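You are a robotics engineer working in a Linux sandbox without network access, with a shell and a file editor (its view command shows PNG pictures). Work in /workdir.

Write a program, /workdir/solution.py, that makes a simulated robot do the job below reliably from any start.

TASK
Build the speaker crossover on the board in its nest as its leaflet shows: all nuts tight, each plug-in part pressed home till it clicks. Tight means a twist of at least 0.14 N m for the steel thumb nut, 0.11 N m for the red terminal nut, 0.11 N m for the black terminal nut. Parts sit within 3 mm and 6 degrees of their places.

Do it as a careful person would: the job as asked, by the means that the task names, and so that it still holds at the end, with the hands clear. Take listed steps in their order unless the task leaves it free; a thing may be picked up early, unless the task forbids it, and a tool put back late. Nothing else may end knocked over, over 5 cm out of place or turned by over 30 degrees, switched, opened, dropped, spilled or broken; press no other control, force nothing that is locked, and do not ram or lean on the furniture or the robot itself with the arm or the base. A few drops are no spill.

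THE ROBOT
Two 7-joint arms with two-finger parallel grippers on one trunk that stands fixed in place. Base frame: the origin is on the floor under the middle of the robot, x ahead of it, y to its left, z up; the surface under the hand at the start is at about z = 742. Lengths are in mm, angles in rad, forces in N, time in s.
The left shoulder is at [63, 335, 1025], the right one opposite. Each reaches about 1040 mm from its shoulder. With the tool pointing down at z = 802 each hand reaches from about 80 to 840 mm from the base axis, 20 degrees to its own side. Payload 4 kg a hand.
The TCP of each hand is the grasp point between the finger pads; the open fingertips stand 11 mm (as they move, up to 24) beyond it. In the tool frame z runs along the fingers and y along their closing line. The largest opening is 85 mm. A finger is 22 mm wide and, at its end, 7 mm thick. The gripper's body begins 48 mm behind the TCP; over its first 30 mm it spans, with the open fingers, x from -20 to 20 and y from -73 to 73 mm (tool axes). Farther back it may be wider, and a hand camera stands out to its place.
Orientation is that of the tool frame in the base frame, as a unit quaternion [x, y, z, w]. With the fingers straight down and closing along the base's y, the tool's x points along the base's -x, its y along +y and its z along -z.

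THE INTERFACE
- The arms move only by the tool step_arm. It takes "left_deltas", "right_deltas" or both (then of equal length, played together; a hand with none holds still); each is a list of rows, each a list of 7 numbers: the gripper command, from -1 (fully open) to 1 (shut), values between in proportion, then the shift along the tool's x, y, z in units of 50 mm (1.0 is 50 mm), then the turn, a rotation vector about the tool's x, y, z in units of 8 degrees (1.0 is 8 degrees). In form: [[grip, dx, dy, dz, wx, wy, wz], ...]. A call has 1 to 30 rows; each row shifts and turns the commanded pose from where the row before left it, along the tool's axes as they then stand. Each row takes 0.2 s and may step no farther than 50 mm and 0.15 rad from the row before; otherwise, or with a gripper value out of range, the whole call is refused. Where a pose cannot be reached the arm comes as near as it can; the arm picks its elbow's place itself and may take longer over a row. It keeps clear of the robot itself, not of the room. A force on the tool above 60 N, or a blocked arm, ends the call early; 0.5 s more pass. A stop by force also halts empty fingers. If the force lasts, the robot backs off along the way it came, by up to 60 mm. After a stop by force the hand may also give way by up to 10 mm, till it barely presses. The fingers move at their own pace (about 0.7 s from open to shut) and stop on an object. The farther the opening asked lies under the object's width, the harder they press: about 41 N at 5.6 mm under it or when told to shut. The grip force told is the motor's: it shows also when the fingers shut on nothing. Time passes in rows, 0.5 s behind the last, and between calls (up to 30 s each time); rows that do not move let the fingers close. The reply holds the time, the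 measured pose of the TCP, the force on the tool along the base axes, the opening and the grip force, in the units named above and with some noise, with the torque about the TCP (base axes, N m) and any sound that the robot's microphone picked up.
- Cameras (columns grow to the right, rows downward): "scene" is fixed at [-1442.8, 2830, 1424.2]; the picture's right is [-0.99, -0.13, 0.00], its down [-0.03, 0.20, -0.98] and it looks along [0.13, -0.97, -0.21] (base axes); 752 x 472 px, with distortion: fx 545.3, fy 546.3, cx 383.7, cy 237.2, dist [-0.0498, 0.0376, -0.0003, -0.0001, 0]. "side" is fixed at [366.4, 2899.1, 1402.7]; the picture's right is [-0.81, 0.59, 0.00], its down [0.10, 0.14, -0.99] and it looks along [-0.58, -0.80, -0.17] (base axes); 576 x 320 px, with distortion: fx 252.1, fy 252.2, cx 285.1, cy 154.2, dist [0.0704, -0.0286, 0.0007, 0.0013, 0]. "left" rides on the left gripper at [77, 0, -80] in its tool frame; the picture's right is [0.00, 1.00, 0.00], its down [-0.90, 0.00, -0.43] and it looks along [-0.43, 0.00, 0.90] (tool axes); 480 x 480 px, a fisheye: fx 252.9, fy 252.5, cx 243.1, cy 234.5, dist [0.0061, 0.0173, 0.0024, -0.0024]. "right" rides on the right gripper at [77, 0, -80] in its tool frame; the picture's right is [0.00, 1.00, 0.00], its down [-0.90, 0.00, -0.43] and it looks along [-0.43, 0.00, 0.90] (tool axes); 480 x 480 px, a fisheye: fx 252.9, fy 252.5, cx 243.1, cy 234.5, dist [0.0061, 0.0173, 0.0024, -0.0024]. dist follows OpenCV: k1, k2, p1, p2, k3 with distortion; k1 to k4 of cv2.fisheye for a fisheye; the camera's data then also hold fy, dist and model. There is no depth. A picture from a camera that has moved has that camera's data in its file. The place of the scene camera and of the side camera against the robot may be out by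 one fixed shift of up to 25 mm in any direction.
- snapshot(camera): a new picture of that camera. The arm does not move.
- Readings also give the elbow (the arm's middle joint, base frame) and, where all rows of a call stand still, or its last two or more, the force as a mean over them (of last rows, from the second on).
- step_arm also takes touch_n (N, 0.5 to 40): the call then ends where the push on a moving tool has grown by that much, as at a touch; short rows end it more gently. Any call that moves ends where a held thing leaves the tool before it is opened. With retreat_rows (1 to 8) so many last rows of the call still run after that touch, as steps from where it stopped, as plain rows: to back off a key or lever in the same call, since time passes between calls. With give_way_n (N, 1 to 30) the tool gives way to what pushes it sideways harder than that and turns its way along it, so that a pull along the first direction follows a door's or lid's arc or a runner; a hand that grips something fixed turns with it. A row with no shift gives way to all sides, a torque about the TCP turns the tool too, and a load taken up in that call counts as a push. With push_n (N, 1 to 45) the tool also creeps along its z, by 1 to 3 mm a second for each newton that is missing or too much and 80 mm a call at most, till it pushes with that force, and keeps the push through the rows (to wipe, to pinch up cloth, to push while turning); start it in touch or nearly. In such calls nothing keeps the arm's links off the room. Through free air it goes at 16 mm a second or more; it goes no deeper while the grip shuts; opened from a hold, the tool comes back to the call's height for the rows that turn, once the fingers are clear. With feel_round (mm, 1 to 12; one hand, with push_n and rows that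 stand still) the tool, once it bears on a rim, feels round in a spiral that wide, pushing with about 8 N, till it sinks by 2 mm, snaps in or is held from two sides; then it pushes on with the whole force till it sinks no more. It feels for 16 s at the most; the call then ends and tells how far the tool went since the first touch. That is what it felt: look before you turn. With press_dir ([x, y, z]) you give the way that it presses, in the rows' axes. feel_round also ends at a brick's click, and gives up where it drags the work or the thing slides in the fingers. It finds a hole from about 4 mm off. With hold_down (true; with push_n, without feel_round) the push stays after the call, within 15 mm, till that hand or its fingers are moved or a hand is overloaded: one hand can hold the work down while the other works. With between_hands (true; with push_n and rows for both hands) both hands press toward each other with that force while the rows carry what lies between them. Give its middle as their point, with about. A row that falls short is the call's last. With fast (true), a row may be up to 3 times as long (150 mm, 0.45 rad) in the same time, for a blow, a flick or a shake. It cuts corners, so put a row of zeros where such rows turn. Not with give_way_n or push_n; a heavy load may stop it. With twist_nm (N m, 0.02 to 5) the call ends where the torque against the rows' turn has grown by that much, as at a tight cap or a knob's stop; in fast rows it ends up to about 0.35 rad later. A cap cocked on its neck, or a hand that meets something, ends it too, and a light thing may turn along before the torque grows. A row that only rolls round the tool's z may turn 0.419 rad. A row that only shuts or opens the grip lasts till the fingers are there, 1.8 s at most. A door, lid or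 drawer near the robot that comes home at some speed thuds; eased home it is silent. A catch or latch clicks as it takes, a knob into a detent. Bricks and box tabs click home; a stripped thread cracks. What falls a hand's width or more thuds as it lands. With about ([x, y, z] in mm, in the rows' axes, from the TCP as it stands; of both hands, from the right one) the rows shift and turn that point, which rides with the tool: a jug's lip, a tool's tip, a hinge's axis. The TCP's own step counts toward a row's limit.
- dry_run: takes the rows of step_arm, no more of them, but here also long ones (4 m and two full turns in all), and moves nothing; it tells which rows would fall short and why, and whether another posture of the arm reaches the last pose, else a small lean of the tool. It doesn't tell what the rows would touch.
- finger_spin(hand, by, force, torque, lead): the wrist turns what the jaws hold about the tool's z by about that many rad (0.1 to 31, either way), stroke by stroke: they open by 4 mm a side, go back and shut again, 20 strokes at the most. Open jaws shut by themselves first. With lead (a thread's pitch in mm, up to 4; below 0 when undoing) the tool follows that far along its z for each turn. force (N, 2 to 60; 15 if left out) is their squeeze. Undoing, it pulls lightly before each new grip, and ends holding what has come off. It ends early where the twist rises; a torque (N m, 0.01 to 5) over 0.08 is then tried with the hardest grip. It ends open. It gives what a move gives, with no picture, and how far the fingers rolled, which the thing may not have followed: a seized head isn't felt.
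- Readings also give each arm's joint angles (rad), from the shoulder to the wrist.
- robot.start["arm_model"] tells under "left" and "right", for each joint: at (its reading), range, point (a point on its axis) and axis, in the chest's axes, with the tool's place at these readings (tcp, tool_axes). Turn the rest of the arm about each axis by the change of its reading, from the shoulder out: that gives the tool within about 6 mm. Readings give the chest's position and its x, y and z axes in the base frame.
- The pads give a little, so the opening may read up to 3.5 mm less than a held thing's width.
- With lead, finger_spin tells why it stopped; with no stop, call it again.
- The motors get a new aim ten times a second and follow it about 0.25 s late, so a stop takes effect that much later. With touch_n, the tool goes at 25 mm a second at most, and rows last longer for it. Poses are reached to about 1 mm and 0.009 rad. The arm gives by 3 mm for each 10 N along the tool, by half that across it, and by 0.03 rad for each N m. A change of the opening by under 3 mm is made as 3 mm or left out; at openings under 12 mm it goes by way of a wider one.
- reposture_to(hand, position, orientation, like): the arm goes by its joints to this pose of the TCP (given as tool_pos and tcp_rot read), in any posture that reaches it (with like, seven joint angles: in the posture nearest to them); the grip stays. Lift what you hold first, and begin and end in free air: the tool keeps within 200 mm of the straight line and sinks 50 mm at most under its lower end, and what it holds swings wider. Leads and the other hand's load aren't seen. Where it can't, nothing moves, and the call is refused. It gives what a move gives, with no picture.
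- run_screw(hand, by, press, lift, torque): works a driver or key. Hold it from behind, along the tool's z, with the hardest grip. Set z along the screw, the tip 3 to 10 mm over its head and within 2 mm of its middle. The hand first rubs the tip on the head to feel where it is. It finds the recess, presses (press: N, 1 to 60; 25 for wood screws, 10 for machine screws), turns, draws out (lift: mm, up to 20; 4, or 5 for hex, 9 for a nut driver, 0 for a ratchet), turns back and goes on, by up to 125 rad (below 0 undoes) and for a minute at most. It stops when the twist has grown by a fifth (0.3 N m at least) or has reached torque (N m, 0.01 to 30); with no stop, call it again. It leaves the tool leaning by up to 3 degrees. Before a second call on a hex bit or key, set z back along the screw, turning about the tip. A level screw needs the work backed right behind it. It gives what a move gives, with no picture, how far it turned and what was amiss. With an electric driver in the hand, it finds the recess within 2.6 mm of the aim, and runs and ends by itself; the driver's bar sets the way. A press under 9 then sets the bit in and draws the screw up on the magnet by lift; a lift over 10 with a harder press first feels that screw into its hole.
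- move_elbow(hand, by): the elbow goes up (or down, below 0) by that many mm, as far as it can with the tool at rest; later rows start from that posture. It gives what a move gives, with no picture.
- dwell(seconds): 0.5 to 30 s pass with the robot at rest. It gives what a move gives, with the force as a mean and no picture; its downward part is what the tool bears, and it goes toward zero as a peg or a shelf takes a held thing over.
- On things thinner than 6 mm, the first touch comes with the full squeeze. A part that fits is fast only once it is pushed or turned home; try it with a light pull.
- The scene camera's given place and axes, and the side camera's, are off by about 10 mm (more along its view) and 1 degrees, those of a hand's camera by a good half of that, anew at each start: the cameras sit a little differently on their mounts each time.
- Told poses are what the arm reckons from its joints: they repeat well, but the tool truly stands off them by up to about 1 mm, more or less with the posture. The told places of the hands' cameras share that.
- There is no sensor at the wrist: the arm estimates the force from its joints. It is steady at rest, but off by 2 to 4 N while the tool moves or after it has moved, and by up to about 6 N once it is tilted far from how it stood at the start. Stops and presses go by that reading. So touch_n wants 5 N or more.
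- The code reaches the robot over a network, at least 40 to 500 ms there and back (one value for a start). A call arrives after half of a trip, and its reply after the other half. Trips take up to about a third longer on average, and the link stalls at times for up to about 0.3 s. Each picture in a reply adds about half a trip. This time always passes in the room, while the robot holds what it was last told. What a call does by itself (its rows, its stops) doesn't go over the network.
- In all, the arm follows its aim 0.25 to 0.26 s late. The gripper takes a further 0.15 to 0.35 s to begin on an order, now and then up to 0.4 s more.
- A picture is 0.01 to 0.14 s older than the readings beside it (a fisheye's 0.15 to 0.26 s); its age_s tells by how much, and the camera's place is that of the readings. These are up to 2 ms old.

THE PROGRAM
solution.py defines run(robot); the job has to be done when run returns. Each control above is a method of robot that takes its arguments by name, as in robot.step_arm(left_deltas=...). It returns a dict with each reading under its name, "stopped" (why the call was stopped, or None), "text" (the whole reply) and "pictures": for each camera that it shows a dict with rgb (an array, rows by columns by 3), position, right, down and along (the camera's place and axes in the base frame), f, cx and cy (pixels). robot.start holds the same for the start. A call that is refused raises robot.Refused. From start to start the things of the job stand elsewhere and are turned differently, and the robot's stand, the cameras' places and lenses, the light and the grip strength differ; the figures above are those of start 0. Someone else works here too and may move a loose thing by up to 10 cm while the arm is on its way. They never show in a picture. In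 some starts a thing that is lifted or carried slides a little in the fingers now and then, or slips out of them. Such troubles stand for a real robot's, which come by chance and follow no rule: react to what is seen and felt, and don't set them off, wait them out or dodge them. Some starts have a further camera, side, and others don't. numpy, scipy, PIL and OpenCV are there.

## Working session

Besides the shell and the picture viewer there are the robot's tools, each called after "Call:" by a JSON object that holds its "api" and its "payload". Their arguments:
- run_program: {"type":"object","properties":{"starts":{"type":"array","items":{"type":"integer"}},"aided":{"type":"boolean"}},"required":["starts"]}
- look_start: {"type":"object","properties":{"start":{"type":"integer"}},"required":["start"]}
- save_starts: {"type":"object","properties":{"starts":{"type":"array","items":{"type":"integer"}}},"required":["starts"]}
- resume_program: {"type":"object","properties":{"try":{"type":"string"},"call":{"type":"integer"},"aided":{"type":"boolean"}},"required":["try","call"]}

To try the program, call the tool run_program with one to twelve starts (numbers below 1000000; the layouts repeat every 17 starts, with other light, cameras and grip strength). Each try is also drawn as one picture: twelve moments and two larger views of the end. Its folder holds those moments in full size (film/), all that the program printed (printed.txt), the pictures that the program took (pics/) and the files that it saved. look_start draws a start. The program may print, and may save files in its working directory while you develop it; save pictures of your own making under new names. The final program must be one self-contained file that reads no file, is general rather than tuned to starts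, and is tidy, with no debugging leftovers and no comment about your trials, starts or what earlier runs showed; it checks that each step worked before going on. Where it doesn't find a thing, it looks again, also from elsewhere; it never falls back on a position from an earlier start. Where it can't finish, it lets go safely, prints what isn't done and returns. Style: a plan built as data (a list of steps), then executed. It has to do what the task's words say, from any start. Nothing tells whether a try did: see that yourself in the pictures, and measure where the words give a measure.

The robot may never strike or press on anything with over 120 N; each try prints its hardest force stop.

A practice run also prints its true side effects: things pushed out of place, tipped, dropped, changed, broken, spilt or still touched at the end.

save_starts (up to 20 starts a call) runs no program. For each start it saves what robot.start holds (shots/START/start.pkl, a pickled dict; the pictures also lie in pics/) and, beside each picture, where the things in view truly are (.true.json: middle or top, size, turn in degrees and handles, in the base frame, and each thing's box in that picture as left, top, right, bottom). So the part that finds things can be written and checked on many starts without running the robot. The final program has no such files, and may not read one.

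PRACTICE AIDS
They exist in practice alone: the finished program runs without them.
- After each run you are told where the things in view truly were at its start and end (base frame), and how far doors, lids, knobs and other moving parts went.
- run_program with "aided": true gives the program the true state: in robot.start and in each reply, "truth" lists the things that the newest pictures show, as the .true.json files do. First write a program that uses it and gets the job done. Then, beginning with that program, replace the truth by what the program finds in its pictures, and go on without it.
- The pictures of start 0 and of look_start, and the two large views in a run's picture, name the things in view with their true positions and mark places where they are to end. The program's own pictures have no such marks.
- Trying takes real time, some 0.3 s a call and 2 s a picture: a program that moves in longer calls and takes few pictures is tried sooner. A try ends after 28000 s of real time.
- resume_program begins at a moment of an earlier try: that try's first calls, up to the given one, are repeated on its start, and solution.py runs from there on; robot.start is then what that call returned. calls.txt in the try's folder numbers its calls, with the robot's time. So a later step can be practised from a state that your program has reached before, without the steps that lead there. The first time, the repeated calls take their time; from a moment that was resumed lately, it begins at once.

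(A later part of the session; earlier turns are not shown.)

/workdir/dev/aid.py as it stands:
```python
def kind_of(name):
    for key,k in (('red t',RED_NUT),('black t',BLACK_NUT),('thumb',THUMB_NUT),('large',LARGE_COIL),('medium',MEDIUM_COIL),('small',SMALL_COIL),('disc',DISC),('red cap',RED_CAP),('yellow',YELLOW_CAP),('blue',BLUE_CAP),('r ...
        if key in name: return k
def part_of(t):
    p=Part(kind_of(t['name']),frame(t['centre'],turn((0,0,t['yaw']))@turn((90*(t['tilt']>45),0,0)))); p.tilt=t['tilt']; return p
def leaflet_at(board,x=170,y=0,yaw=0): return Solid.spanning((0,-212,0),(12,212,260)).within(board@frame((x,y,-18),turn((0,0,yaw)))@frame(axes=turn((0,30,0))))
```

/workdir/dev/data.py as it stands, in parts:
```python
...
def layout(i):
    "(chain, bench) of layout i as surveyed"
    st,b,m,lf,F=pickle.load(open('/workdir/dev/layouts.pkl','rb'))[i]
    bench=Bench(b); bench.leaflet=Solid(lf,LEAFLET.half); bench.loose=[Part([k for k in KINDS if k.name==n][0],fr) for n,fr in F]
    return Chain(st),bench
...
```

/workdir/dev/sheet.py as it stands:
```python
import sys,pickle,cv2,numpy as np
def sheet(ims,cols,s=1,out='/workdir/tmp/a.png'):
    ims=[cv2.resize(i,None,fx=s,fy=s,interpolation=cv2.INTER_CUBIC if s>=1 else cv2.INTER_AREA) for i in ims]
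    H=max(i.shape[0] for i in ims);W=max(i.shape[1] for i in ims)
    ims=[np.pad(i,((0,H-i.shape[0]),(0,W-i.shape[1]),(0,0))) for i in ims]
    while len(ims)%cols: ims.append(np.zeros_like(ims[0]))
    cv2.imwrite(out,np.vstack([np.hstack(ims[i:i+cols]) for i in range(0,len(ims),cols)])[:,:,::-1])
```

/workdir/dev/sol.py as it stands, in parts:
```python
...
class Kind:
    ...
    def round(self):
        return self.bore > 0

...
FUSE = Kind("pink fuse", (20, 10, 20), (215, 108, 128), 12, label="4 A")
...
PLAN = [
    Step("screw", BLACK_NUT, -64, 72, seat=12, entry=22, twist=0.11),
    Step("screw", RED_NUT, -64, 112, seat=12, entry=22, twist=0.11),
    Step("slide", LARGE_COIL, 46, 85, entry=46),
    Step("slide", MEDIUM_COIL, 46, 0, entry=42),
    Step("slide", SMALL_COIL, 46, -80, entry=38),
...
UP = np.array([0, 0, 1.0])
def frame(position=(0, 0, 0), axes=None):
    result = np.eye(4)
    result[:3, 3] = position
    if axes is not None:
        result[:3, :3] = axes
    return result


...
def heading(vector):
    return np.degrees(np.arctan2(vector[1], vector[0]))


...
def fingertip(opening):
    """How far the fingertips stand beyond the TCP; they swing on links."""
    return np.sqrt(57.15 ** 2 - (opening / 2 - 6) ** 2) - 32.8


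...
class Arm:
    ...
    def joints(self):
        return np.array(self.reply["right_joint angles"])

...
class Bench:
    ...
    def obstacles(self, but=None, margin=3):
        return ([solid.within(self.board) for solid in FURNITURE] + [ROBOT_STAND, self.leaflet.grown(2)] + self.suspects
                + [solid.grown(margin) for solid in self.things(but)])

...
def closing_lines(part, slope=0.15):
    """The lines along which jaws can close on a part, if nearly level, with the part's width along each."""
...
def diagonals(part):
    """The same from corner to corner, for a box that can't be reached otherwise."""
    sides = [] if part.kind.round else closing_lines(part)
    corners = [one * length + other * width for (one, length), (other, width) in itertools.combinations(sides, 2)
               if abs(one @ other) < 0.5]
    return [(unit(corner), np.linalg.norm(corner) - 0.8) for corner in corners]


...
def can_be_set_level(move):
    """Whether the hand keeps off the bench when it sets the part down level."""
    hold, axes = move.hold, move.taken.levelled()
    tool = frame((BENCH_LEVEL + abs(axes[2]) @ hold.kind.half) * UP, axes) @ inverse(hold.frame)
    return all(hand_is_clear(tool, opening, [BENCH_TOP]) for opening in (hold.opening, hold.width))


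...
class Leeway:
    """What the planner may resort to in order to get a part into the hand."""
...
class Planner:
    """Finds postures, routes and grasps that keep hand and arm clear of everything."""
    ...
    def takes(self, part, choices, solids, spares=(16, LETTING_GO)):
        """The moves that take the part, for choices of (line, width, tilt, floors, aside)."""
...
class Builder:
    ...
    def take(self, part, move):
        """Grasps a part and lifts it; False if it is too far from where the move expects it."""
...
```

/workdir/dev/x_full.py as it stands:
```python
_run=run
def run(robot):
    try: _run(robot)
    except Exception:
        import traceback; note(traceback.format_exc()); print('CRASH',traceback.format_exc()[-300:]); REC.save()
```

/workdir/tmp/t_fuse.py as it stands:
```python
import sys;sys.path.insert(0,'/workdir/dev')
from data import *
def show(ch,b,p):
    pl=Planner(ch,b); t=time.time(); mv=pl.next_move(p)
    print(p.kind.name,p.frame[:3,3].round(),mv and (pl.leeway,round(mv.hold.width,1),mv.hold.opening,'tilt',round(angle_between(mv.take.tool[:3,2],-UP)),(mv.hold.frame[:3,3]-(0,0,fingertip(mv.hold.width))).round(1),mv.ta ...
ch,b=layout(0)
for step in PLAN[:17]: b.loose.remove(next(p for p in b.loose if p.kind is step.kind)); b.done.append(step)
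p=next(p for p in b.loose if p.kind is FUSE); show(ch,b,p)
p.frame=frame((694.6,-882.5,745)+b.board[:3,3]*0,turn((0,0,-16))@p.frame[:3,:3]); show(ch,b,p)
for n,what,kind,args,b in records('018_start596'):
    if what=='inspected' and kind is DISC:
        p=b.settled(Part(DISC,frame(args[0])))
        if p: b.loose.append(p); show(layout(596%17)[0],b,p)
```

```bash
cd /workdir && export OMP_NUM_THREADS=1 OPENBLAS_NUM_THREADS=1; cat dev/build.sh; dev/build.sh dev/x_full.py; cp tmp/solution_017.py solution.py; time python3 tmp/t_fuse.py; cat tmp/t_grasps.py; cat tmp/plan_all.py; cat tmp/t_drops.py; nproc
```

```text
#!/bin/bash
# build.sh [tail.py]: dev/sol.py = src + hooks; solution.py = that + an experiment's tail.  build.sh final: src without #dev lines
cd /workdir; cat src/*.py dev/hooks.py > dev/sol.py
if [ "$1" = final ]; then cat src/*.py | grep -v '#dev$' > solution.py; else cat dev/sol.py $1 > solution.py; fi; python3 -m py_compile solution.py
pink fuse [ 690. -856.  745.] (Leeway(shifts=1, least_bend=0.25, tight=True, by_corners=True, overlap=4.5), np.float64(27.5), 34, 'tilt', 52, array([-8.3,  0. , -1.5]), array([-0.52,  1.01,  0.  ,  1.26,  1.44,  0.47, -1.84])) 4
pink fuse [ 695. -882.  745.] None 4
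clamp disc [ 358. -311.  745.] (Leeway(shifts=1, least_bend=0.48, tight=False, by_corners=False, overlap=4.5), 27, 43, 'tilt', 52, array([-9.1, -0. , -0.9]), array([-0.56,  0.77,  0.  ,  1.92, -0.6 ,  1.27,  2.82])) 7
clamp disc [ 339. -328.  745.] (Leeway(shifts=1, least_bend=0.48, tight=False, by_corners=False, overlap=4.5), 27, 43, 'tilt', 52, array([-9.1,  0. , -0.9]), array([-1.02,  0.79, -0.45,  2.03, -0.41,  1.04,  2.58])) 6
clamp disc [ 336. -328.  745.] (Leeway(shifts=1, least_bend=0.48, tight=False, by_corners=False, overlap=4.5), 27, 43, 'tilt', 52, array([-9.1,  0. , -0.9]), array([-1.02,  0.79, -0.45,  2.04, -0.41,  1.03,  2.58])) 6
clamp disc [ 586. -271.  747.] (Leeway(shifts=0, least_bend=0.48, tight=False, by_corners=False, overlap=4.5), 27, 43, 'tilt', 0, array([ 0.,  0., -2.]), array([0.11, 0.69, 0.  , 1.47, 0.  , 0.98, 1.2 ])) 0
import sys;sys.path.insert(0,'/workdir/dev')
from data import *
import re,collections
ch=layout(0)[0]; S=collections.defaultdict(list)
for f in sorted(glob.glob('/workdir/runs/01[3568]_*/trace.txt')+glob.glob('/workdir/runs/02*/trace.txt')):
    L=open(f).read().split('\n')
    for i,l in enumerate(L):
        m=re.match(r'\s+move <(.*?) \[(.*?)\] top=\[(.*?)\].*> ([\d.]+) \[(.*?)\] (.*)',l)
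        if not m: continue
        name,w=m[1],float(m[4]); tool=ch.forward(np.array(m[5].split(),float))[0]; tilt=round(angle_between(tool[:3,2],-UP)); sees=0; res=None
        for k in range(i+1,min(i+40,len(L))):
            if L[k].strip().startswith(('move','lost','TROUBLE')): break
            sees+=L[k].strip().startswith('see ')
            g=re.search(r"'n': 1} .*wid=([\d.]+) gri=([\d.]+)",L[k])
            if sees==2 and g: res=float(g[1]); break
        if res is None: continue
        diag=w!=round(w); grp='disc' if 'disc' in name else 'nut' if 'nut' in name else 'coil' if 'coil' in name else 'box'
        S[(grp,'diag' if diag else '',min((0,15,28,38,52),key=lambda t:abs(t-tilt)))].append((abs(res-w+.3)<=1.3,f[18:26].replace('start','')+f[26:29],name[:8],w,res,m[2]))
for k in sorted(S):
    print(k,len(S[k]),'failed',[s[1:] for s in S[k] if not s[0]][:6])
    if k[1]: print('      ok',[s[1:5] for s in S[k] if s[0]])
import sys;sys.path.insert(0,'/workdir/dev')
from data import *
def carry(pl,mv,visit,h,stats):
    start=pl.chain.settle(mv.take.joints,lifted(mv.take.tool,CARRY)); t=time.time()
    N=[]; sol.note=lambda *a: N.append(a); way=pl.carrying(start,visit,h,mv.hold)
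    z=[(pl.chain.forward(j)[0]@mv.hold.frame)[2,3]-mv.hold.kind.half[2]-742 for j in way]
    low=not N
    stats.append((len(way),max(z),np.mean(z),low,time.time()-t,bool(mv.put),min(j[0] for j in way),np.abs(np.diff([start,*way],axis=0)).max(1).sum()))
    return '' if low else 'H'
def play(ch,bench,stats):
    pl=Planner(ch,bench); out=[]
    for step in PLAN:
        part=next((p for p in bench.loose if p.kind is step.kind),None); n=0; tag=''
        while part:
            mv=pl.next_move(part); n+=1
            if mv is None: out.append(f'X[{part.kind.name}{apply(inverse(bench.board),part.frame[:3,3]).round()}]'); bench.loose.remove(part); break
            bench.loose.remove(part)
            if not mv.put:
                v=pl.mounting(step,mv.hold)
                out.append(str(n)+tag+('!' if v is None else carry(pl,mv,v,step.entry-step.seat+15,stats))); break
            tag+=carry(pl,mv,mv.put,CARRY,stats).lower()
            part=Part(part.kind,mv.put.tool@mv.hold.frame); bench.loose.append(part)
            if n>6: out.append('loop'); break
        bench.done.append(step)
    return ' '.join(out)
if __name__=='__main__':
    stats=[]
    for r in map(int,sys.argv[1:]):
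        t0=time.time(); print(r,play(*layout(r),stats),round(time.time()-t0),flush=True)
    S=np.array(stats,float)
    for k in (0,1): print('put' if k else 'mount','pieces zmax zmean low cpu . j1 rad',S[S[:,5]==k].mean(0),S[S[:,5]==k].max(0),S[:,6].min())
import sys;sys.path.insert(0,'/workdir/dev');sys.path.insert(0,'/workdir/tmp')
from drops import *
from multiprocessing import Pool
import collections
D=[d for n in (1,2) for d in pickle.load(open(f'/workdir/tmp/drops{n}.pkl','rb'))]
def case(k):
    r,i,fr=D[k]; ch,b,p=state(r,i); b.loose.remove(p); p=Part(p.kind,fr); p=b.settled(p) or p; b.loose.insert(0,p); return ch,b,p
def sort(k):
    ch,b,p=case(k); pos=apply(inverse(b.board),p.frame[:3,3]); s=PLAN[D[k][1]]
    if pos[2]<-30: return 'floor'
    if np.hypot(*(pos[:2]-(s.x,s.y)))<2.5 and p.frame[2,2]>.99: return 'home'
    room=min(o.gaps(p.skin(6)).min() for o in b.obstacles(p,0)[2:])
    return 'free' if b.settled(p) and room>15 else 'board' if (abs(pos[:2])<(96,141)).all() else 'near'
def one(k):
    ch,b,p=case(k); t=time.time(); mv=Planner(ch,b).next_move(p)
    return k,mv is not None,time.time()-t,f"{k} L{D[k][0]} s{D[k][1]} {p.kind.name} {apply(inverse(b.board),p.frame[:3,3]).round()} z-axis {p.frame[:3,2].round(2)} lean {angle_between(p.frame[:3,2],p.levelled()[:,2]):.0f}"
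if __name__=='__main__':
    f='/workdir/tmp/sorts.pkl'
    with Pool(2) as P:
        if not os.path.exists(f): pickle.dump(P.map(sort,range(len(D))),open(f,'wb'))
        S=pickle.load(open(f,'rb')); print(collections.Counter(S))
        K=[k for k,s in enumerate(S) if s in('board','near')]; np.random.default_rng(0).shuffle(K)
        K=K[slice(*map(int,sys.argv[1].split(':')))] if ':' in sys.argv[1] else list(map(int,sys.argv[1:]))
        R=[]
        for r in P.imap_unordered(one,K):
            R.append(r)
            if not r[1] or r[2]>20: print('ok  ' if r[1] else 'NONE',r[3],f'{r[2]:.0f}s',flush=True)
    print(len(R),'cases',sum(not r[1] for r in R),'none; mean s',np.mean([r[2] for r in R]).round(1)); print(*[r[0] for r in R if not r[1]])
1
real	0m27.288s
user	0m26.913s
sys	0m0.048s
```

```bash
cd /workdir && cat src/10_head.py
```

```text
"""Builds the speaker crossover with the right hand, guided by that hand's camera.

Lengths are in mm, angles in degrees (joints in rad), forces in N. A frame is a 4 x 4 matrix.
"""
import functools
import itertools
from dataclasses import dataclass

import cv2
import numpy as np
from scipy import ndimage
from scipy.optimize import least_squares
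from scipy.spatial.transform import Rotation


# ------------------------------------------------------------------ the kit


@dataclass(frozen=True)
class Kind:
    """A kind of part. Its frame is at its middle, with z up when it is mounted."""

    name: str
    size: tuple
    colour: tuple
    grip_depth: float      # how far below its top the fingertips reach when it is mounted
    bore: float = 0.0
    foot: float = 0.0      # height of the narrow foot under a nut's knurled body
    other_colour: tuple = None
    label: str = ""        # the text on its top

    @property
    def round(self):
        return self.bore > 0

    @property
    def half(self):
        return np.array(self.size) / 2


COPPER, GLEAM = (165, 85, 35), (255, 255, 255)
RED_NUT = Kind("red terminal nut", (20, 20, 18), (170, 63, 49), 8, 6.6, 4)
BLACK_NUT = Kind("black terminal nut", (20, 20, 18), (54, 51, 44), 8, 6.6, 4)
THUMB_NUT = Kind("steel thumb nut", (22, 22, 14), (183, 171, 153), 9, 6.6, 4, other_colour=GLEAM)
LARGE_COIL = Kind("large coil", (56, 56, 26), (70, 64, 58), 17, 8.0, other_colour=COPPER)
MEDIUM_COIL = Kind("medium coil", (44, 44, 22), (70, 64, 58), 14, 8.0, other_colour=COPPER)
SMALL_COIL = Kind("small coil", (34, 34, 18), (70, 64, 58), 11, 8.0, other_colour=COPPER)
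DISC = Kind("clamp disc", (27, 27, 8), (239, 227, 206), 6, 7.4, other_colour=GLEAM)
RED_CAP = Kind("red capacitor", (40, 22, 30), (200, 78, 61), 21, label="22 uF")
YELLOW_CAP = Kind("yellow capacitor", (32, 18, 26), (201, 161, 41), 17, label="10 uF")
BLUE_CAP = Kind("blue capacitor", (25, 14, 22), (82, 131, 172), 13, label="3.3 uF")
RESISTOR = Kind("white resistor", (18, 12, 34), (208, 194, 166), 23, label="8 R")
FUSE = Kind("pink fuse", (20, 10, 20), (215, 108, 128), 12, label="4 A")
LOW_PLUG = Kind("green LOW plug", (24, 16, 20), (78, 150, 75), 12, label="LOW")
HIGH_PLUG = Kind("orange HIGH plug", (20, 14, 20), (225, 125, 45), 12, label="HIGH")


@dataclass(frozen=True)
class Step:
    """One part of the leaflet: how it goes on, and where, in the board's frame."""

    action: str
    kind: Kind
    x: float
    y: float
    seat: float = 0.0      # height of the part's underside when it is home
    entry: float = 5.0     # height of the stud's tip or the socket's rim
    twist: float = 0.0     # least twist of a tight nut, N m


PLAN = [
    Step("screw", BLACK_NUT, -64, 72, seat=12, entry=22, twist=0.11),
    Step("screw", RED_NUT, -64, 112, seat=12, entry=22, twist=0.11),
    Step("slide", LARGE_COIL, 46, 85, entry=46),
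    Step("slide", MEDIUM_COIL, 46, 0, entry=42),
    Step("slide", SMALL_COIL, 46, -80, entry=38),
    Step("slide", DISC, 46, 85, seat=26, entry=46),
    Step("slide", DISC, 46, 0, seat=22, entry=42),
    Step("slide", DISC, 46, -80, seat=18, entry=38),
    Step("screw", THUMB_NUT, 46, 85, seat=34, entry=46, twist=0.14),
    Step("screw", THUMB_NUT, 46, 0, seat=30, entry=42, twist=0.14),
    Step("screw", THUMB_NUT, 46, -80, seat=26, entry=38, twist=0.14),
    Step("plug", BLUE_CAP, -16, -92),
    Step("plug", BLUE_CAP, -16, -34),
    Step("plug", YELLOW_CAP, -16, 28),
    Step("plug", RED_CAP, -16, 92),
    Step("plug", HIGH_PLUG, -64, -106),
    Step("plug", LOW_PLUG, -64, -69),
    Step("plug", FUSE, -64, -32),
    Step("plug", RESISTOR, -64, 2),
    Step("plug", RESISTOR, -64, 35),
]
SOCKETS = [step for step in PLAN if step.action == "plug"]
KINDS = list(dict.fromkeys(step.kind for step in PLAN))  #dev

# The board's frame is at the middle of its top face, with x away from the robot.
BOARD_HALF = (85, 130)
BOARD_COLOUR, MAT_COLOUR, BENCH_COLOUR = (215, 165, 90), (92, 107, 120), (160, 125, 84)
RINGS = [(46, 85, 29.6), (46, 0, 23.7), (46, -80, 18.7)]
TRACKS = [(7.9, -76, 81), (-40.15, -102, 104)]
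EDGE_ROUNDING = 0.2
THREAD_PITCH = 1.0
FOOT_SHARE = 0.72       # of a nut's width
SOCKET_WALL, SOCKET_PLAY, SOCKET_HEIGHT, SOCKET_CHAMFER = 3.35, 0.4, 4.8, 3.0
MAT_EDGE, MAT_HALF_WIDTH = -120, 367
MAT_LEVEL, BENCH_LEVEL = -18.0, -20.0
BOARD_TOP = 742 - MAT_LEVEL


class Trouble(Exception):
    """A step did not work out."""


# ------------------------------------------------------------------ geometry

UP = np.array([0, 0, 1.0])


def frame(position=(0, 0, 0), axes=None):
    result = np.eye(4)
    result[:3, 3] = position
    if axes is not None:
        result[:3, :3] = axes
    return result


def turn(vector):
    return Rotation.from_rotvec(np.array(vector, float), degrees=True).as_matrix()


def nudge(six):
    """The frame of a small shift and a turn about its own origin."""
    return frame(six[:3], turn(six[3:]))


def moved(thing, six):
    """A frame shifted along, and turned in place about, its parent's axes."""
    return frame(thing[:3, 3] + six[:3], turn(six[3:]) @ thing[:3, :3])


def apply(transform, points):
    return np.asarray(points, float) @ transform[:3, :3].T + transform[:3, 3]


def inverse(transform):
    return frame(-transform[:3, 3] @ transform[:3, :3], transform[:3, :3].T)


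def unit(vectors):
    return vectors / (np.linalg.norm(vectors, axis=-1, keepdims=True) + 1e-12)


def heading(vector):
    return np.degrees(np.arctan2(vector[1], vector[0]))


def angle_between(a, b):
    return np.degrees(np.arccos(np.clip(unit(np.asarray(a, float)) @ unit(np.asarray(b, float)), -1, 1)))


def lifted(thing, height):
    return frame(thing[:3, 3] + height * UP, thing[:3, :3])


def six_between(start, end):
    """The shift and turn that lead from one frame to the other, in the first one's axes."""
    change = inverse(start) @ end
    return np.r_[change[:3, 3], Rotation.from_matrix(change[:3, :3]).as_rotvec(degrees=True)]


def frames_between(start, end, stride):
    """Evenly spaced frames from just after `start` to `end`."""
    change = six_between(start, end)
    count = int(max(np.linalg.norm(change[:3]) / stride, np.linalg.norm(change[3:]) / 7.5)) + 1
    return [start @ nudge(change * (index + 1) / count) for index in range(count)]


def nearest_axes(columns):
    left, _, right = np.linalg.svd(np.array(columns, float).T)
    return left @ right


def squared(axes, direction):
    """The axes turned just enough for the nearest of them to lie along the direction."""
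    nearest = axes[:, abs(direction @ axes).argmax()]
    across = np.cross(nearest * np.sign(nearest @ direction), direction)
    return turn(unit(across) * np.degrees(np.arcsin(np.linalg.norm(across)))) @ axes


@dataclass
class Solid:
    """A box, or a cylinder about its frame's z."""

    frame: np.ndarray
    half: np.ndarray
    round: bool = False

    @staticmethod
    def spanning(one, other, round=False):
        one, other = np.array(one, float), np.array(other, float)
        return Solid(frame((one + other) / 2), abs(other - one) / 2, round)

    def within(self, parent):
        return Solid(parent @ self.frame, self.half, self.round)

    def grown(self, margin):
        return Solid(self.frame, self.half + margin, self.round)

    def gaps(self, points):
        """How far each point is from the solid; below zero inside it."""
        local = abs(apply(inverse(self.frame), points))
        if self.round:
            local[..., :2] = np.hypot(local[..., :1], local[..., 1:2]) * (1, 0)
        excess = local - self.half
        return np.linalg.norm(np.maximum(excess, 0), axis=-1) + np.minimum(excess.max(-1), 0)

    def hides(self, eye, points):
        """For each point, whether the solid's box stands between it and the eye."""
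        local = inverse(self.frame)
        start = apply(local, eye)
        way = apply(local, points) - start + 1e-9
        first, second = (-self.half - start) / way, (self.half - start) / way
        enter, leave = np.minimum(first, second).max(-1), np.maximum(first, second).min(-1)
        return (enter < leave) & (enter < 1) & (leave > 0)

    def skin(self, spacing):
        """Points all over the surface."""
        ticks = [np.linspace(-half, half, int(2 * half / spacing) + 2) for half in self.half]
        grid = np.stack(np.meshgrid(*ticks), -1).reshape(-1, 3)
        grid = grid[(abs(grid) > self.half - 1e-6).any(1)]
        if self.round:
            grid[:, :2] = unit(grid[:, :2]) * abs(grid[:, :2]).max(1, keepdims=True)
        return apply(self.frame, grid)


@dataclass(eq=False)
class Part:
    kind: Kind
    frame: np.ndarray
    backwards: float = 0.0     # above zero if its label was seen to read against its frame

    @property
    def solid(self):
        return Solid(self.frame, self.kind.half, self.kind.round)

    def turned(self, about_y, about_z):
        return Part(self.kind, self.frame @ nudge((0, 0, 0, 0, about_y, about_z)))

    def levelled(self, tipping=np.eye(3)):
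        """The axes with which the part would rest on a level surface, after being tipped."""
        axes = tipping @ self.frame[:3, :3]
        if self.kind.round and abs(axes[2, 2]) < 0.9:
            axes = axes @ turn(UP * ((heading(axes[2]) + 45) % 90 - 45))
        return squared(axes, UP)

    def reach(self, direction):
        """How far the part reaches from its middle in a direction."""
        x, y, z = abs(direction @ self.frame[:3, :3]) * self.kind.half
        return (np.hypot(x, y) if self.kind.round else x + y) + z

    def skin(self, spacing):
        """Points all over the surface, a nut's foot being narrower than its body."""
        points = Solid(np.eye(4), self.kind.half, self.kind.round).skin(spacing)
        points[points[:, 2] < self.kind.foot - self.kind.half[2] - 0.1, :2] *= FOOT_SHARE
        return apply(self.frame, points)

    @property
    def turns_to_go(self):
        """How many quarter turns it takes to set the part upright."""
        return round(angle_between(self.frame[:3, 2], UP) / 90)


# ------------------------------------------------------------------ the hand's shape

CAMERA_MOUNT = frame((77, 0, -80), [[0, -0.90283, -0.43], [1, 0, 0], [0, -0.43, 0.90283]])
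FULL_OPENING = 85.0
FINGER_HALF_WIDTH = 11.0
PALM = Solid.spanning((-30, -25, -100), (30, 25, -57))
HAND_BODY = [Solid.spanning((-38, -38, -140), (38, 38, -68), round=True),
             Solid.spanning((-46, -46, -200), (46, 46, -125), round=True),
             Solid.spanning((-58, -19, -125), (-30, 19, -85)),
             Solid.spanning((68, -13, -135), (100, 13, -80)),
             Solid.spanning((40, -45, -185), (80, 45, -135))]


def hand_axes(yaw, tilt=0.0):
    """At yaw 0 the camera is on the robot's side of the fingers; a positive tilt raises it."""
    return Rotation.from_euler("ZY", [yaw, tilt], degrees=True).as_matrix() @ np.diag([-1.0, 1, -1])


def fingertip(opening):
    """How far the fingertips stand beyond the TCP; they swing on links."""
    return np.sqrt(57.15 ** 2 - (opening / 2 - 6) ** 2) - 32.8


def fingers(opening):
    """The pads, their backs and the links, in the tool's frame."""
    gap, tip = opening / 2, fingertip(opening)
    # Half the width, the inner and outer y, and how far behind the fingertip each box begins and ends.
    boxes = [(11, gap, gap + 7.5, 0, 38), (8, gap + 7, gap + 14.5, 6, 40), (20, gap, gap + 19, 37, 48),
             (18, 0.8 * gap, gap + 33, 44, 58), (20, 0.3 * gap, min(gap + 48, 75), 58, 72),
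             (20, 0, max(gap + 33, 64), 72, 120)]
    return [Solid.spanning((-half, side * inner, tip - begin), (half, side * outer, tip - end))
            for half, inner, outer, begin, end in boxes for side in (-1, 1)] + [PALM]


@functools.cache
def hand_points(opening):
    """Points all over the hand, each with the room that it needs round it."""
    solids = fingers(opening)
    groups = [(solids[:4], 7, 0), (solids[4:8], 10, 3), (solids[8:] + HAND_BODY, 16, 7)]
    skins = [(solid.skin(spacing), room) for group, spacing, room in groups for solid in group]
    return np.vstack([skin for skin, _ in skins]), np.concatenate([np.full(len(skin), room) for skin, room in skins])
```

```bash
cd /workdir && export OMP_NUM_THREADS=1 OPENBLAS_NUM_THREADS=1; python3 tmp/t_grasps.py; cat src/50_arm.py; cat dev/x_full.py dev/x_stress.py dev/hooks.py
```

```text
('box', '', 0) 638 failed [('568/tr', 'white re', 34.0, 0.0, ' 580.2 -444.8  766.2'), ('568/tr', 'white re', 34.0, 0.0, ' 579.5 -454.7  766. ')]
('box', '', 15) 39 failed [('568/tr', 'white re', 18.0, 0.0, ' 573.1 -437.1  780.2'), ('568/tr', 'white re', 34.0, 0.0, ' 579.3 -459.8  766.4')]
('box', '', 28) 83 failed []
('box', '', 38) 396 failed []
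('box', '', 52) 51 failed []
('box', 'diag', 0) 1 failed []
      ok [('600/tr', 'blue cap', 27.85, 28.4)]
('box', 'diag', 28) 5 failed [('595/tr', 'pink fus', 27.48, 0.0, ' 690.8 -854.   744.9')]
      ok [('544/tr', 'pink fus', 27.48, 28.1), ('561/tr', 'pink fus', 27.48, 28.0), ('573/tr', 'white re', 37.67, 38.5), ('578/tr', 'pink fus', 27.48, 28.0)]
('coil', '', 0) 167 failed []
('coil', '', 15) 15 failed []
('coil', '', 28) 2 failed []
('coil', '', 38) 2 failed []
('coil', '', 52) 1 failed []
('disc', '', 0) 160 failed []
('disc', '', 15) 16 failed [('577/tr', 'clamp di', 27.0, 0.0, ' 746.  -133.6  746.4'), ('596/tr', 'clamp di', 27.0, 0.0, ' 358.1 -311.   744.5'), ('596/tr', 'clamp di', 27.0, 0.0, ' 339.5 -328.3  744.5')]
('disc', '', 28) 1 failed []
('disc', '', 38) 3 failed []
('nut', '', 0) 289 failed [('595/tr', 'red term', 20.0, 0.0, ' 460.  -544.5  750.9')]
('nut', '', 15) 33 failed []
('nut', '', 28) 20 failed [('543/tr', 'black te', 20.0, 0.0, ' 394.  -632.6  750.2')]
('nut', '', 38) 30 failed [('544/tr', 'steel th', 22.0, 20.3, ' 331.5 -276.2  747.3')]
('nut', '', 52) 2 failed []
# ------------------------------------------------------------------ the arm's shape

ELBOW_BARELY_BENT, ELBOW_AT_EASE = 0.25, 0.48


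class Chain:
    """The kinematics of the right arm."""

    def __init__(self, start):
        model, chest = start["arm_model"]["right"], np.array(start["chest position"])
        self.home = np.array(model["at"])
        self.limits = np.array(model["range"])
        self.points = model["point"] + chest
        self.axes = unit(np.array(model["axis"], float))
        self.tool = frame(model["tcp"] + chest, nearest_axes(model["tool_axes"]))
        self.shoulder = self.points[1]
        self.upper_arm, self.forearm = np.linalg.norm(np.diff(self.points[1::2], axis=0), axis=1)
        self.wrist = apply(inverse(self.tool), self.points[5])

    def forward(self, joints):
        """The tool's frame, and a point on each joint's axis with that axis."""
        turns = Rotation.from_rotvec(self.axes * (joints - self.home)[:, None]).as_matrix()
        link, points, axes = np.eye(4), [], []
        for point, axis, axes_turned in zip(self.points, self.axes, turns):
            points.append(apply(link, point))
            axes.append(link[:3, :3] @ axis)
            link = link @ frame(point - axes_turned @ point, axes_turned)
        return link @ self.tool, np.array(points), np.array(axes)

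    def settle(self, joints, goal, free=slice(None)):
        """The joints that reach the goal by the least motion, as the robot picks them; or None."""
        joints = joints.copy()
        for _ in range(25):
            tool, points, axes = self.forward(joints)
            error = np.r_[(goal[:3, 3] - tool[:3, 3]) / 1000,
                          Rotation.from_matrix(goal[:3, :3] @ tool[:3, :3].T).as_rotvec()]
            if abs(error).max() < 3e-4:
                return (joints + np.pi) % (2 * np.pi) - np.pi
            rates = np.vstack([np.cross(axes, tool[:3, 3] - points).T / 1000, axes.T])[:, free]
            step = rates.T @ np.linalg.solve(rates @ rates.T + 1e-4 * np.eye(6), error)
            joints[free] += step / max(1, 2 * abs(step).max())
        return None

    def comfortable(self, joints):
        """Whether the joints are off their limits, and elbow and wrist are not straight."""
        return (joints is not None and joints[3] > ELBOW_BARELY_BENT and joints[5] > 0.4
                and (abs(joints - self.limits.mean(1)) < np.ptp(self.limits, axis=1) / 2 - 0.06).all())

    def posture(self, goal, swing):
        """Joints for the goal with the elbow up and the upper arm rolled by `swing`; or None."""
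        wrist = apply(goal, self.wrist) - self.shoulder
        distance = np.linalg.norm(wrist)
        bend = (distance ** 2 - self.upper_arm ** 2 - self.forearm ** 2) / (2 * self.upper_arm * self.forearm)
        if not -0.85 < bend < 0.98:
            return None
        elbow = np.arccos(bend)
        lean = np.arccos(wrist[2] / distance) - np.arcsin(self.forearm * np.sin(elbow) / distance)
        joints = np.array([np.arctan2(wrist[1], wrist[0]), lean, swing, elbow, 0, 1, 0])
        tool = self.forward(joints)[0]
        joints[6] = np.radians(heading(-goal[:3, 0]) - heading(-tool[:3, 0]))
        joints = self.settle((joints + np.pi) % (2 * np.pi) - np.pi, goal, [0, 1, 3, 4, 5, 6])
        return joints if self.comfortable(joints) else None

    def follow(self, joints, goals):
        """The joints along a path of rows; None where it gets uncomfortable."""
        path = []
        for goal in goals:
            after = self.settle(joints, goal)
            if not self.comfortable(after) or abs(after - joints).max() > 0.6:
                return None
            path.append(joints := after)
        return path

    def links(self, joints):
        """The tool's frame, and points along the upper arm, forearm and wrist."""
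        tool, points, _ = self.forward(joints)
        corners = [points[1], points[3], points[5], apply(tool, (0, 0, -190))]
        return tool, np.vstack([np.linspace(start, end, 9) for start, end in zip(corners, corners[1:])])


LINK_RADIUS = 62.0


def is_clear(points, room, solids):
    """Whether every point has its room from every solid."""
    low, high = points.min(0), points.max(0)
    for solid in solids:
        middle = solid.frame[:3, 3]
        reach = abs(solid.frame[:3, :3]) @ solid.half + np.max(room)
        if ((middle + reach > low) & (middle - reach < high)).all() and (solid.gaps(points) < room).any():
            return False
    return True


def hand_is_clear(tool, opening, solids):
    points, room = hand_points(round(opening))
    return is_clear(apply(tool, points), room, solids)


# ------------------------------------------------------------------ moving the arm

LEFT_PARK = (300, 500, 1100)


class Arm:
    """The right arm. Its moves tell whether they got to their goal."""

    def __init__(self, robot):
        self.robot = robot
        self.reply = robot.start
        self.chain = Chain(robot.start)
        self.grip = self.grip_for(self.opening)
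        self.mount_error = np.eye(4)
        self.clicked = False

    @property
    def tool(self):
        return frame(self.reply["right_tool_pos"], Rotation.from_quat(self.reply["right_tcp_rot"]).as_matrix())

    @property
    def joints(self):
        return np.array(self.reply["right_joint angles"])

    @property
    def opening(self):
        return self.reply["right_width"]

    @property
    def stopped(self):
        return self.reply["stopped"] or ""

    @staticmethod
    def grip_for(opening):
        return float(np.clip(1 - 2 * opening / FULL_OPENING, -1, 1))

    def call(self, control, **arguments):
        self.reply = getattr(self.robot, control)(**arguments)
        self.clicked |= any(sound in str(self.reply.get("heard")) for sound in ("snap", "click"))

    def play(self, changes, **options):
        rows = [[self.grip, *(float(value) for value in change / np.repeat((50, 8), 3))] for change in changes]
        self.call("step_arm", right_deltas=rows, **options)

    def rest(self, rows=2, **options):
        self.play(np.zeros((rows, 6)), **options)

    def jaws(self, opening):
        self.grip = self.grip_for(opening)
        self.rest(1)

    def look(self):
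        """A picture, taken once the arm is at rest."""
        self.rest()
        return View(self.robot.snapshot(camera="right")["pictures"]["right"], self.opening, self.mount_error)

    def is_at(self, goal, slack):
        return abs(six_between(goal, self.tool)).max() < slack

    def slide(self, goal, stride=25.0, **options):
        """Goes straight to the goal."""
        for _ in range(3):
            path = [self.tool, *frames_between(self.tool, goal, stride)]
            changes = [six_between(*pair) for pair in zip(path, path[1:])]
            for first in range(0, len(changes), 30):
                self.play(changes[first:first + 30], **options)
                if self.stopped:
                    return False
            if self.is_at(goal, 2):
                return True
            if np.linalg.norm(self.reply["right_contact_force"]) > 10:
                break
        return False

    def height_over(self, goal):
        return self.tool[2, 3] - goal[2, 3]

    def lower(self, goal):
        """Goes gently down to the goal and a little past it, until something is met; tells the height over it."""
        if self.height_over(goal) > 7:
            self.slide(lifted(goal, 4), 3, touch_n=8)
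        for _ in range(2):
            self.slide(lifted(goal, -3), 1, touch_n=6)
            if self.height_over(goal) < 2.5:
                break
        return self.height_over(goal)

    def press(self, forces, **options):
        """Pushes along the fingers, harder each time, until something clicks; then eases off."""
        for force in forces:
            self.rest(6, push_n=force, **options)
            if self.clicked:
                break
        self.rest(6, push_n=2)

    def swing(self, joints, splits=2):
        """Goes to a posture by its joints; where the robot finds no way, by halves and then by rows."""
        goal = self.chain.forward(joints)[0]
        try:
            self.call("reposture_to", hand="right", position=goal[:3, 3].tolist(), like=joints.tolist(),
                      orientation=Rotation.from_matrix(goal[:3, :3]).as_quat().tolist())
        except self.robot.Refused:
            note('refused', splits, self.joints.round(2), joints.round(2))  #dev
            if not splits:
                return all(self.slide(self.chain.forward(between)[0])
                           for between in np.linspace(self.joints, joints, 4)[1:])
            return self.swing((self.joints + joints) / 2, splits - 1) and self.swing(joints, splits - 1)
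        return not self.stopped and self.is_at(goal, 5)

    def spin(self, angle, torque):
        """Screws what is between the jaws clockwise; tells whether the twist rose to the torque."""
        self.call("finger_spin", hand="right", by=angle, force=20, torque=torque, lead=THREAD_PITCH)
        self.grip = self.grip_for(self.opening)
        return "rose to the torque" in self.stopped

    def park_other_arm(self):
        """Takes the left hand out of the way."""
        axes = Rotation.from_quat(self.reply["left_tcp_rot"]).as_matrix()
        way = (np.array(LEFT_PARK) - self.reply["left_tool_pos"]) @ axes
        count = int(np.linalg.norm(way) / 40) + 1
        self.call("step_arm", left_deltas=[[-1, *(way / count / 50).tolist(), 0, 0, 0]] * count)
_run=run
def run(robot):
    try: _run(robot)
    except Exception:
        import traceback; note(traceback.format_exc()); print('CRASH',traceback.format_exc()[-300:]); REC.save()
import random,traceback
RND=random.SystemRandom()
def drop(self,why):
    note('DROP',why,self.hold.kind.name,(self.arm.tool@self.hold.frame)[:3,3]); self.arm.jaws(self.hold.width+9); self.arm.jaws(0); self.must(True)
def sabotage(self):
    if not self.hold: return
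    x,y,_=apply(inverse(self.bench.board),(self.arm.tool@self.hold.frame)[:3,3]); out=max(abs(x)-96,abs(y)-141)
    if RND.random()<(0.22 if -12<out<18 else 0.02 if out<0 else 0.0): drop(self,'carry')
Builder.sabotage=sabotage
_see_hold=Builder.see_hold
def see_hold(self,view):
    _see_hold(self,view)
    if RND.random()<0.01: drop(self,'lineup')
Builder.see_hold=see_hold
def run(robot):
    robot=record(robot); b=Builder(robot); failed=[]
    try:
        b.get_ready()
        for i,step in enumerate(PLAN):
            if any((PLAN[j].x,PLAN[j].y)==(step.x,step.y) for j in failed): continue
            note('STEP',i,step.kind.name)
            try: b.do(step)
            except Trouble as t:
                note('FAILED',i,t); print('FAILED',i,t); failed.append(i); b.hold=None; b.arm.jaws(40); b.rise()
                break
        b.finish()
    except Exception:
        note(traceback.format_exc()); print('CRASH',traceback.format_exc()[-300:])
    print('failed',failed); REC.save()
import sys,os,pickle; sys.path.insert(0,'/workdir/dev')
from rec import Rec
np.set_printoptions(precision=2,suppress=True,linewidth=200)
exec(open('/workdir/dev/aid.py').read())
REC=None
Part.__repr__=lambda p: f"<{p.kind.name} {p.frame[:3,3].round(1)} top={p.frame[:3,2].round(2)} x={heading(p.frame[:,0]):.0f} {np.array(getattr(p,'stats',[]))}>"
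def note(*a,truth=None,bench=None):
    if REC is None: return
    if bench is not None:
        with open('bench.pkl','ab') as f: pickle.dump((len(REC.log)-1,a[0],a[1],a[2:3] if a[0]=='inspected' else a[2:],bench.board,bench.leaflet.frame,[(p.kind.name,p.frame) for p in bench.loose],[PLAN.index(s) for s in bench.done]),f)
    if truth is not None:
        T=[part_of(t) for t in REC.log[-1][2].get('truth',[]) if kind_of(t['name']) is truth.kind]
        if T:
            r=min(T,key=lambda r:np.linalg.norm(r.frame[:3,3]-truth.frame[:3,3])); a=(*a,'ERR',(truth.frame[:3,3]-r.frame[:3,3]).round(1),*(['tilt',r.tilt] if a[0]=='inspected' else []))
    REC.note(*[round(float(x),2) if isinstance(x,(float,np.floating)) else x for x in a])
def record(robot):
    global REC
    import atexit
    REC=Rec(robot); return REC
colour_spots.bulk=np.zeros(0)
```

```bash
cd /workdir && export OMP_NUM_THREADS=1 OPENBLAS_NUM_THREADS=1; cat > tmp/t_fuse2.py <<'E'
import sys;sys.path.insert(0,'/workdir/dev')
from data import *
ch,b=layout(0)
for step in PLAN[:17]: b.loose.remove(next(p for p in b.loose if p.kind is step.kind)); b.done.append(step)
p=next(p for p in b.loose if p.kind is FUSE); print(p,p.frame.round(2),b.board[:3,3])
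pl=Planner(ch,b); pl.leeway=Leeway(1,overlap=0)
solids=b.obstacles(p,1.5)
for line,w in closing_lines(p)+diagonals(p):
  for tilt in (0,15,-15,28,-28,34,40,46,52,60):
    out=[]
    for aside in (0,4,-4,8,-8):
        for mv in pl.takes(p,[(line,w,tilt,[(2,-UP)],aside)],solids,(6,)):
            out.append((aside,(mv.hold.frame[:3,3]-(0,0,fingertip(w))).round(1)[[0,2]].tolist(),round(mv.take.joints[5],2),can_be_set_level(mv)))
    if out: print(round(heading(line)),round(w,1),tilt,out)
E
python3 tmp/t_fuse2.py; grep -n "pink fus" runs/018_start595/trace.txt | head -20
```

```text
<pink fuse [ 690.5 -855.8  745.3] top=[-0.33 -0.94 -0.  ] x=-20 []> [[   0.94   -0.     -0.33  690.49]
 [  -0.33    0.     -0.94 -855.78]
 [   0.      1.     -0.    745.31]
 [   0.      0.      0.      1.  ]] [ 569.45 -435.1   760.28]
25 27.5 -28 [(0, [4.3, 0.1], np.float64(0.93), True), (4, [1.2, 1.8], np.float64(0.92), True), (-4, [7.5, -1.5], np.float64(0.94), True), (8, [-1.9, 3.5], np.float64(0.9), True), (-8, [10.6, -3.2], np.float64(0.95), True)]
-155 27.5 34 [(-4, [-2.7, 2.0], np.float64(0.72), True), (-8, [0.0, 3.8], np.float64(0.71), True)]
-155 27.5 40 [(0, [-6.6, -0.2], np.float64(0.58), True), (4, [-8.9, -2.2], np.float64(0.58), True), (-4, [-4.2, 1.8], np.float64(0.57), True), (8, [-11.3, -4.1], np.float64(0.59), True), (-8, [-1.9, 3.8], np.float64(0.57), True)]
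-155 27.5 46 [(0, [-7.5, -0.7], np.float64(0.71), True), (4, [-9.5, -2.7], np.float64(0.71), True), (-4, [-5.6, 1.3], np.float64(0.71), True), (8, [-11.4, -4.7], np.float64(0.71), True), (-8, [-3.7, 3.3], np.float64(0.71), True)]
-155 27.5 52 [(0, [-8.3, -1.5], np.float64(0.47), True), (4, [-9.9, -3.4], np.float64(0.47), True), (-4, [-6.8, 0.5], np.float64(0.47), True), (8, [-11.4, -5.4], np.float64(0.47), True), (-8, [-5.3, 2.4], np.float64(0.47), True)]
-155 27.5 60 [(0, [-9.1, -2.7], np.float64(0.57), True), (4, [-10.1, -4.5], np.float64(0.57), True), (-4, [-8.1, -1.0], np.float64(0.57), True), (8, [-11.1, -6.2], np.float64(0.57), True), (-8, [-7.1, 0.7], np.float64(0.58), True)]
63:   found <pink fuse [ 690.8 -854.   744.9] top=[-0.35 -0.94 -0.  ] x=-20 [1.49 0.69 0.85 0.91]>
2011:   STEP 17 pink fuse
2013:   move <pink fuse [ 690.8 -854.   744.9] top=[-0.35 -0.94 -0.  ] x=-20 [1.49 0.69 0.85 0.91]> 27.48 [-0.6   1.12  0.    0.68  0.31  0.93  2.47] [-0.71  0.53  0.45  2.04 -1.18  0.68 -1.18]
2018:   see <pink fuse [ 690.5 -853.7  744.9] top=[-0.38 -0.92 -0.  ] x=-23 []> 0.78 [-0.34 -0.02 -0.13 -0.   -2.34 -0.  ]
2023:   see <pink fuse [ 690.2 -853.6  744.8] top=[-0.38 -0.92 -0.  ] x=-22 []> 0.74 [-0.34 -0.03 -0.04  0.    0.22 -0.  ]
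2042:   search pink fuse 1 [ 694.52 -882.15  744.73] [0.91] [ -39.28 -463.    280.72 -259.9 ]
2060:   inspected pink fuse [ 694.52 -882.15  744.73] <pink fuse [ 694.6 -882.5  744. ] top=[-0.59 -0.8  -0.  ] x=-36 []> 0.67 [ 0.79 -0.56  0.02]
2061:   TROUBLE the pink fuse is out of reach
2063:   TROUBLE the pink fuse is out of reach
2064:   TROUBLE the pink fuse is out of reach
2065:   TROUBLE the pink fuse is out of reach
2066:   TROUBLE the pink fuse is out of reach
2067:   TROUBLE the pink fuse is out of reach
2068:   TROUBLE the pink fuse is out of reach
2069:   TROUBLE the pink fuse is out of reach
2070:   FAILED 17 the pink fuse is out of reach
```

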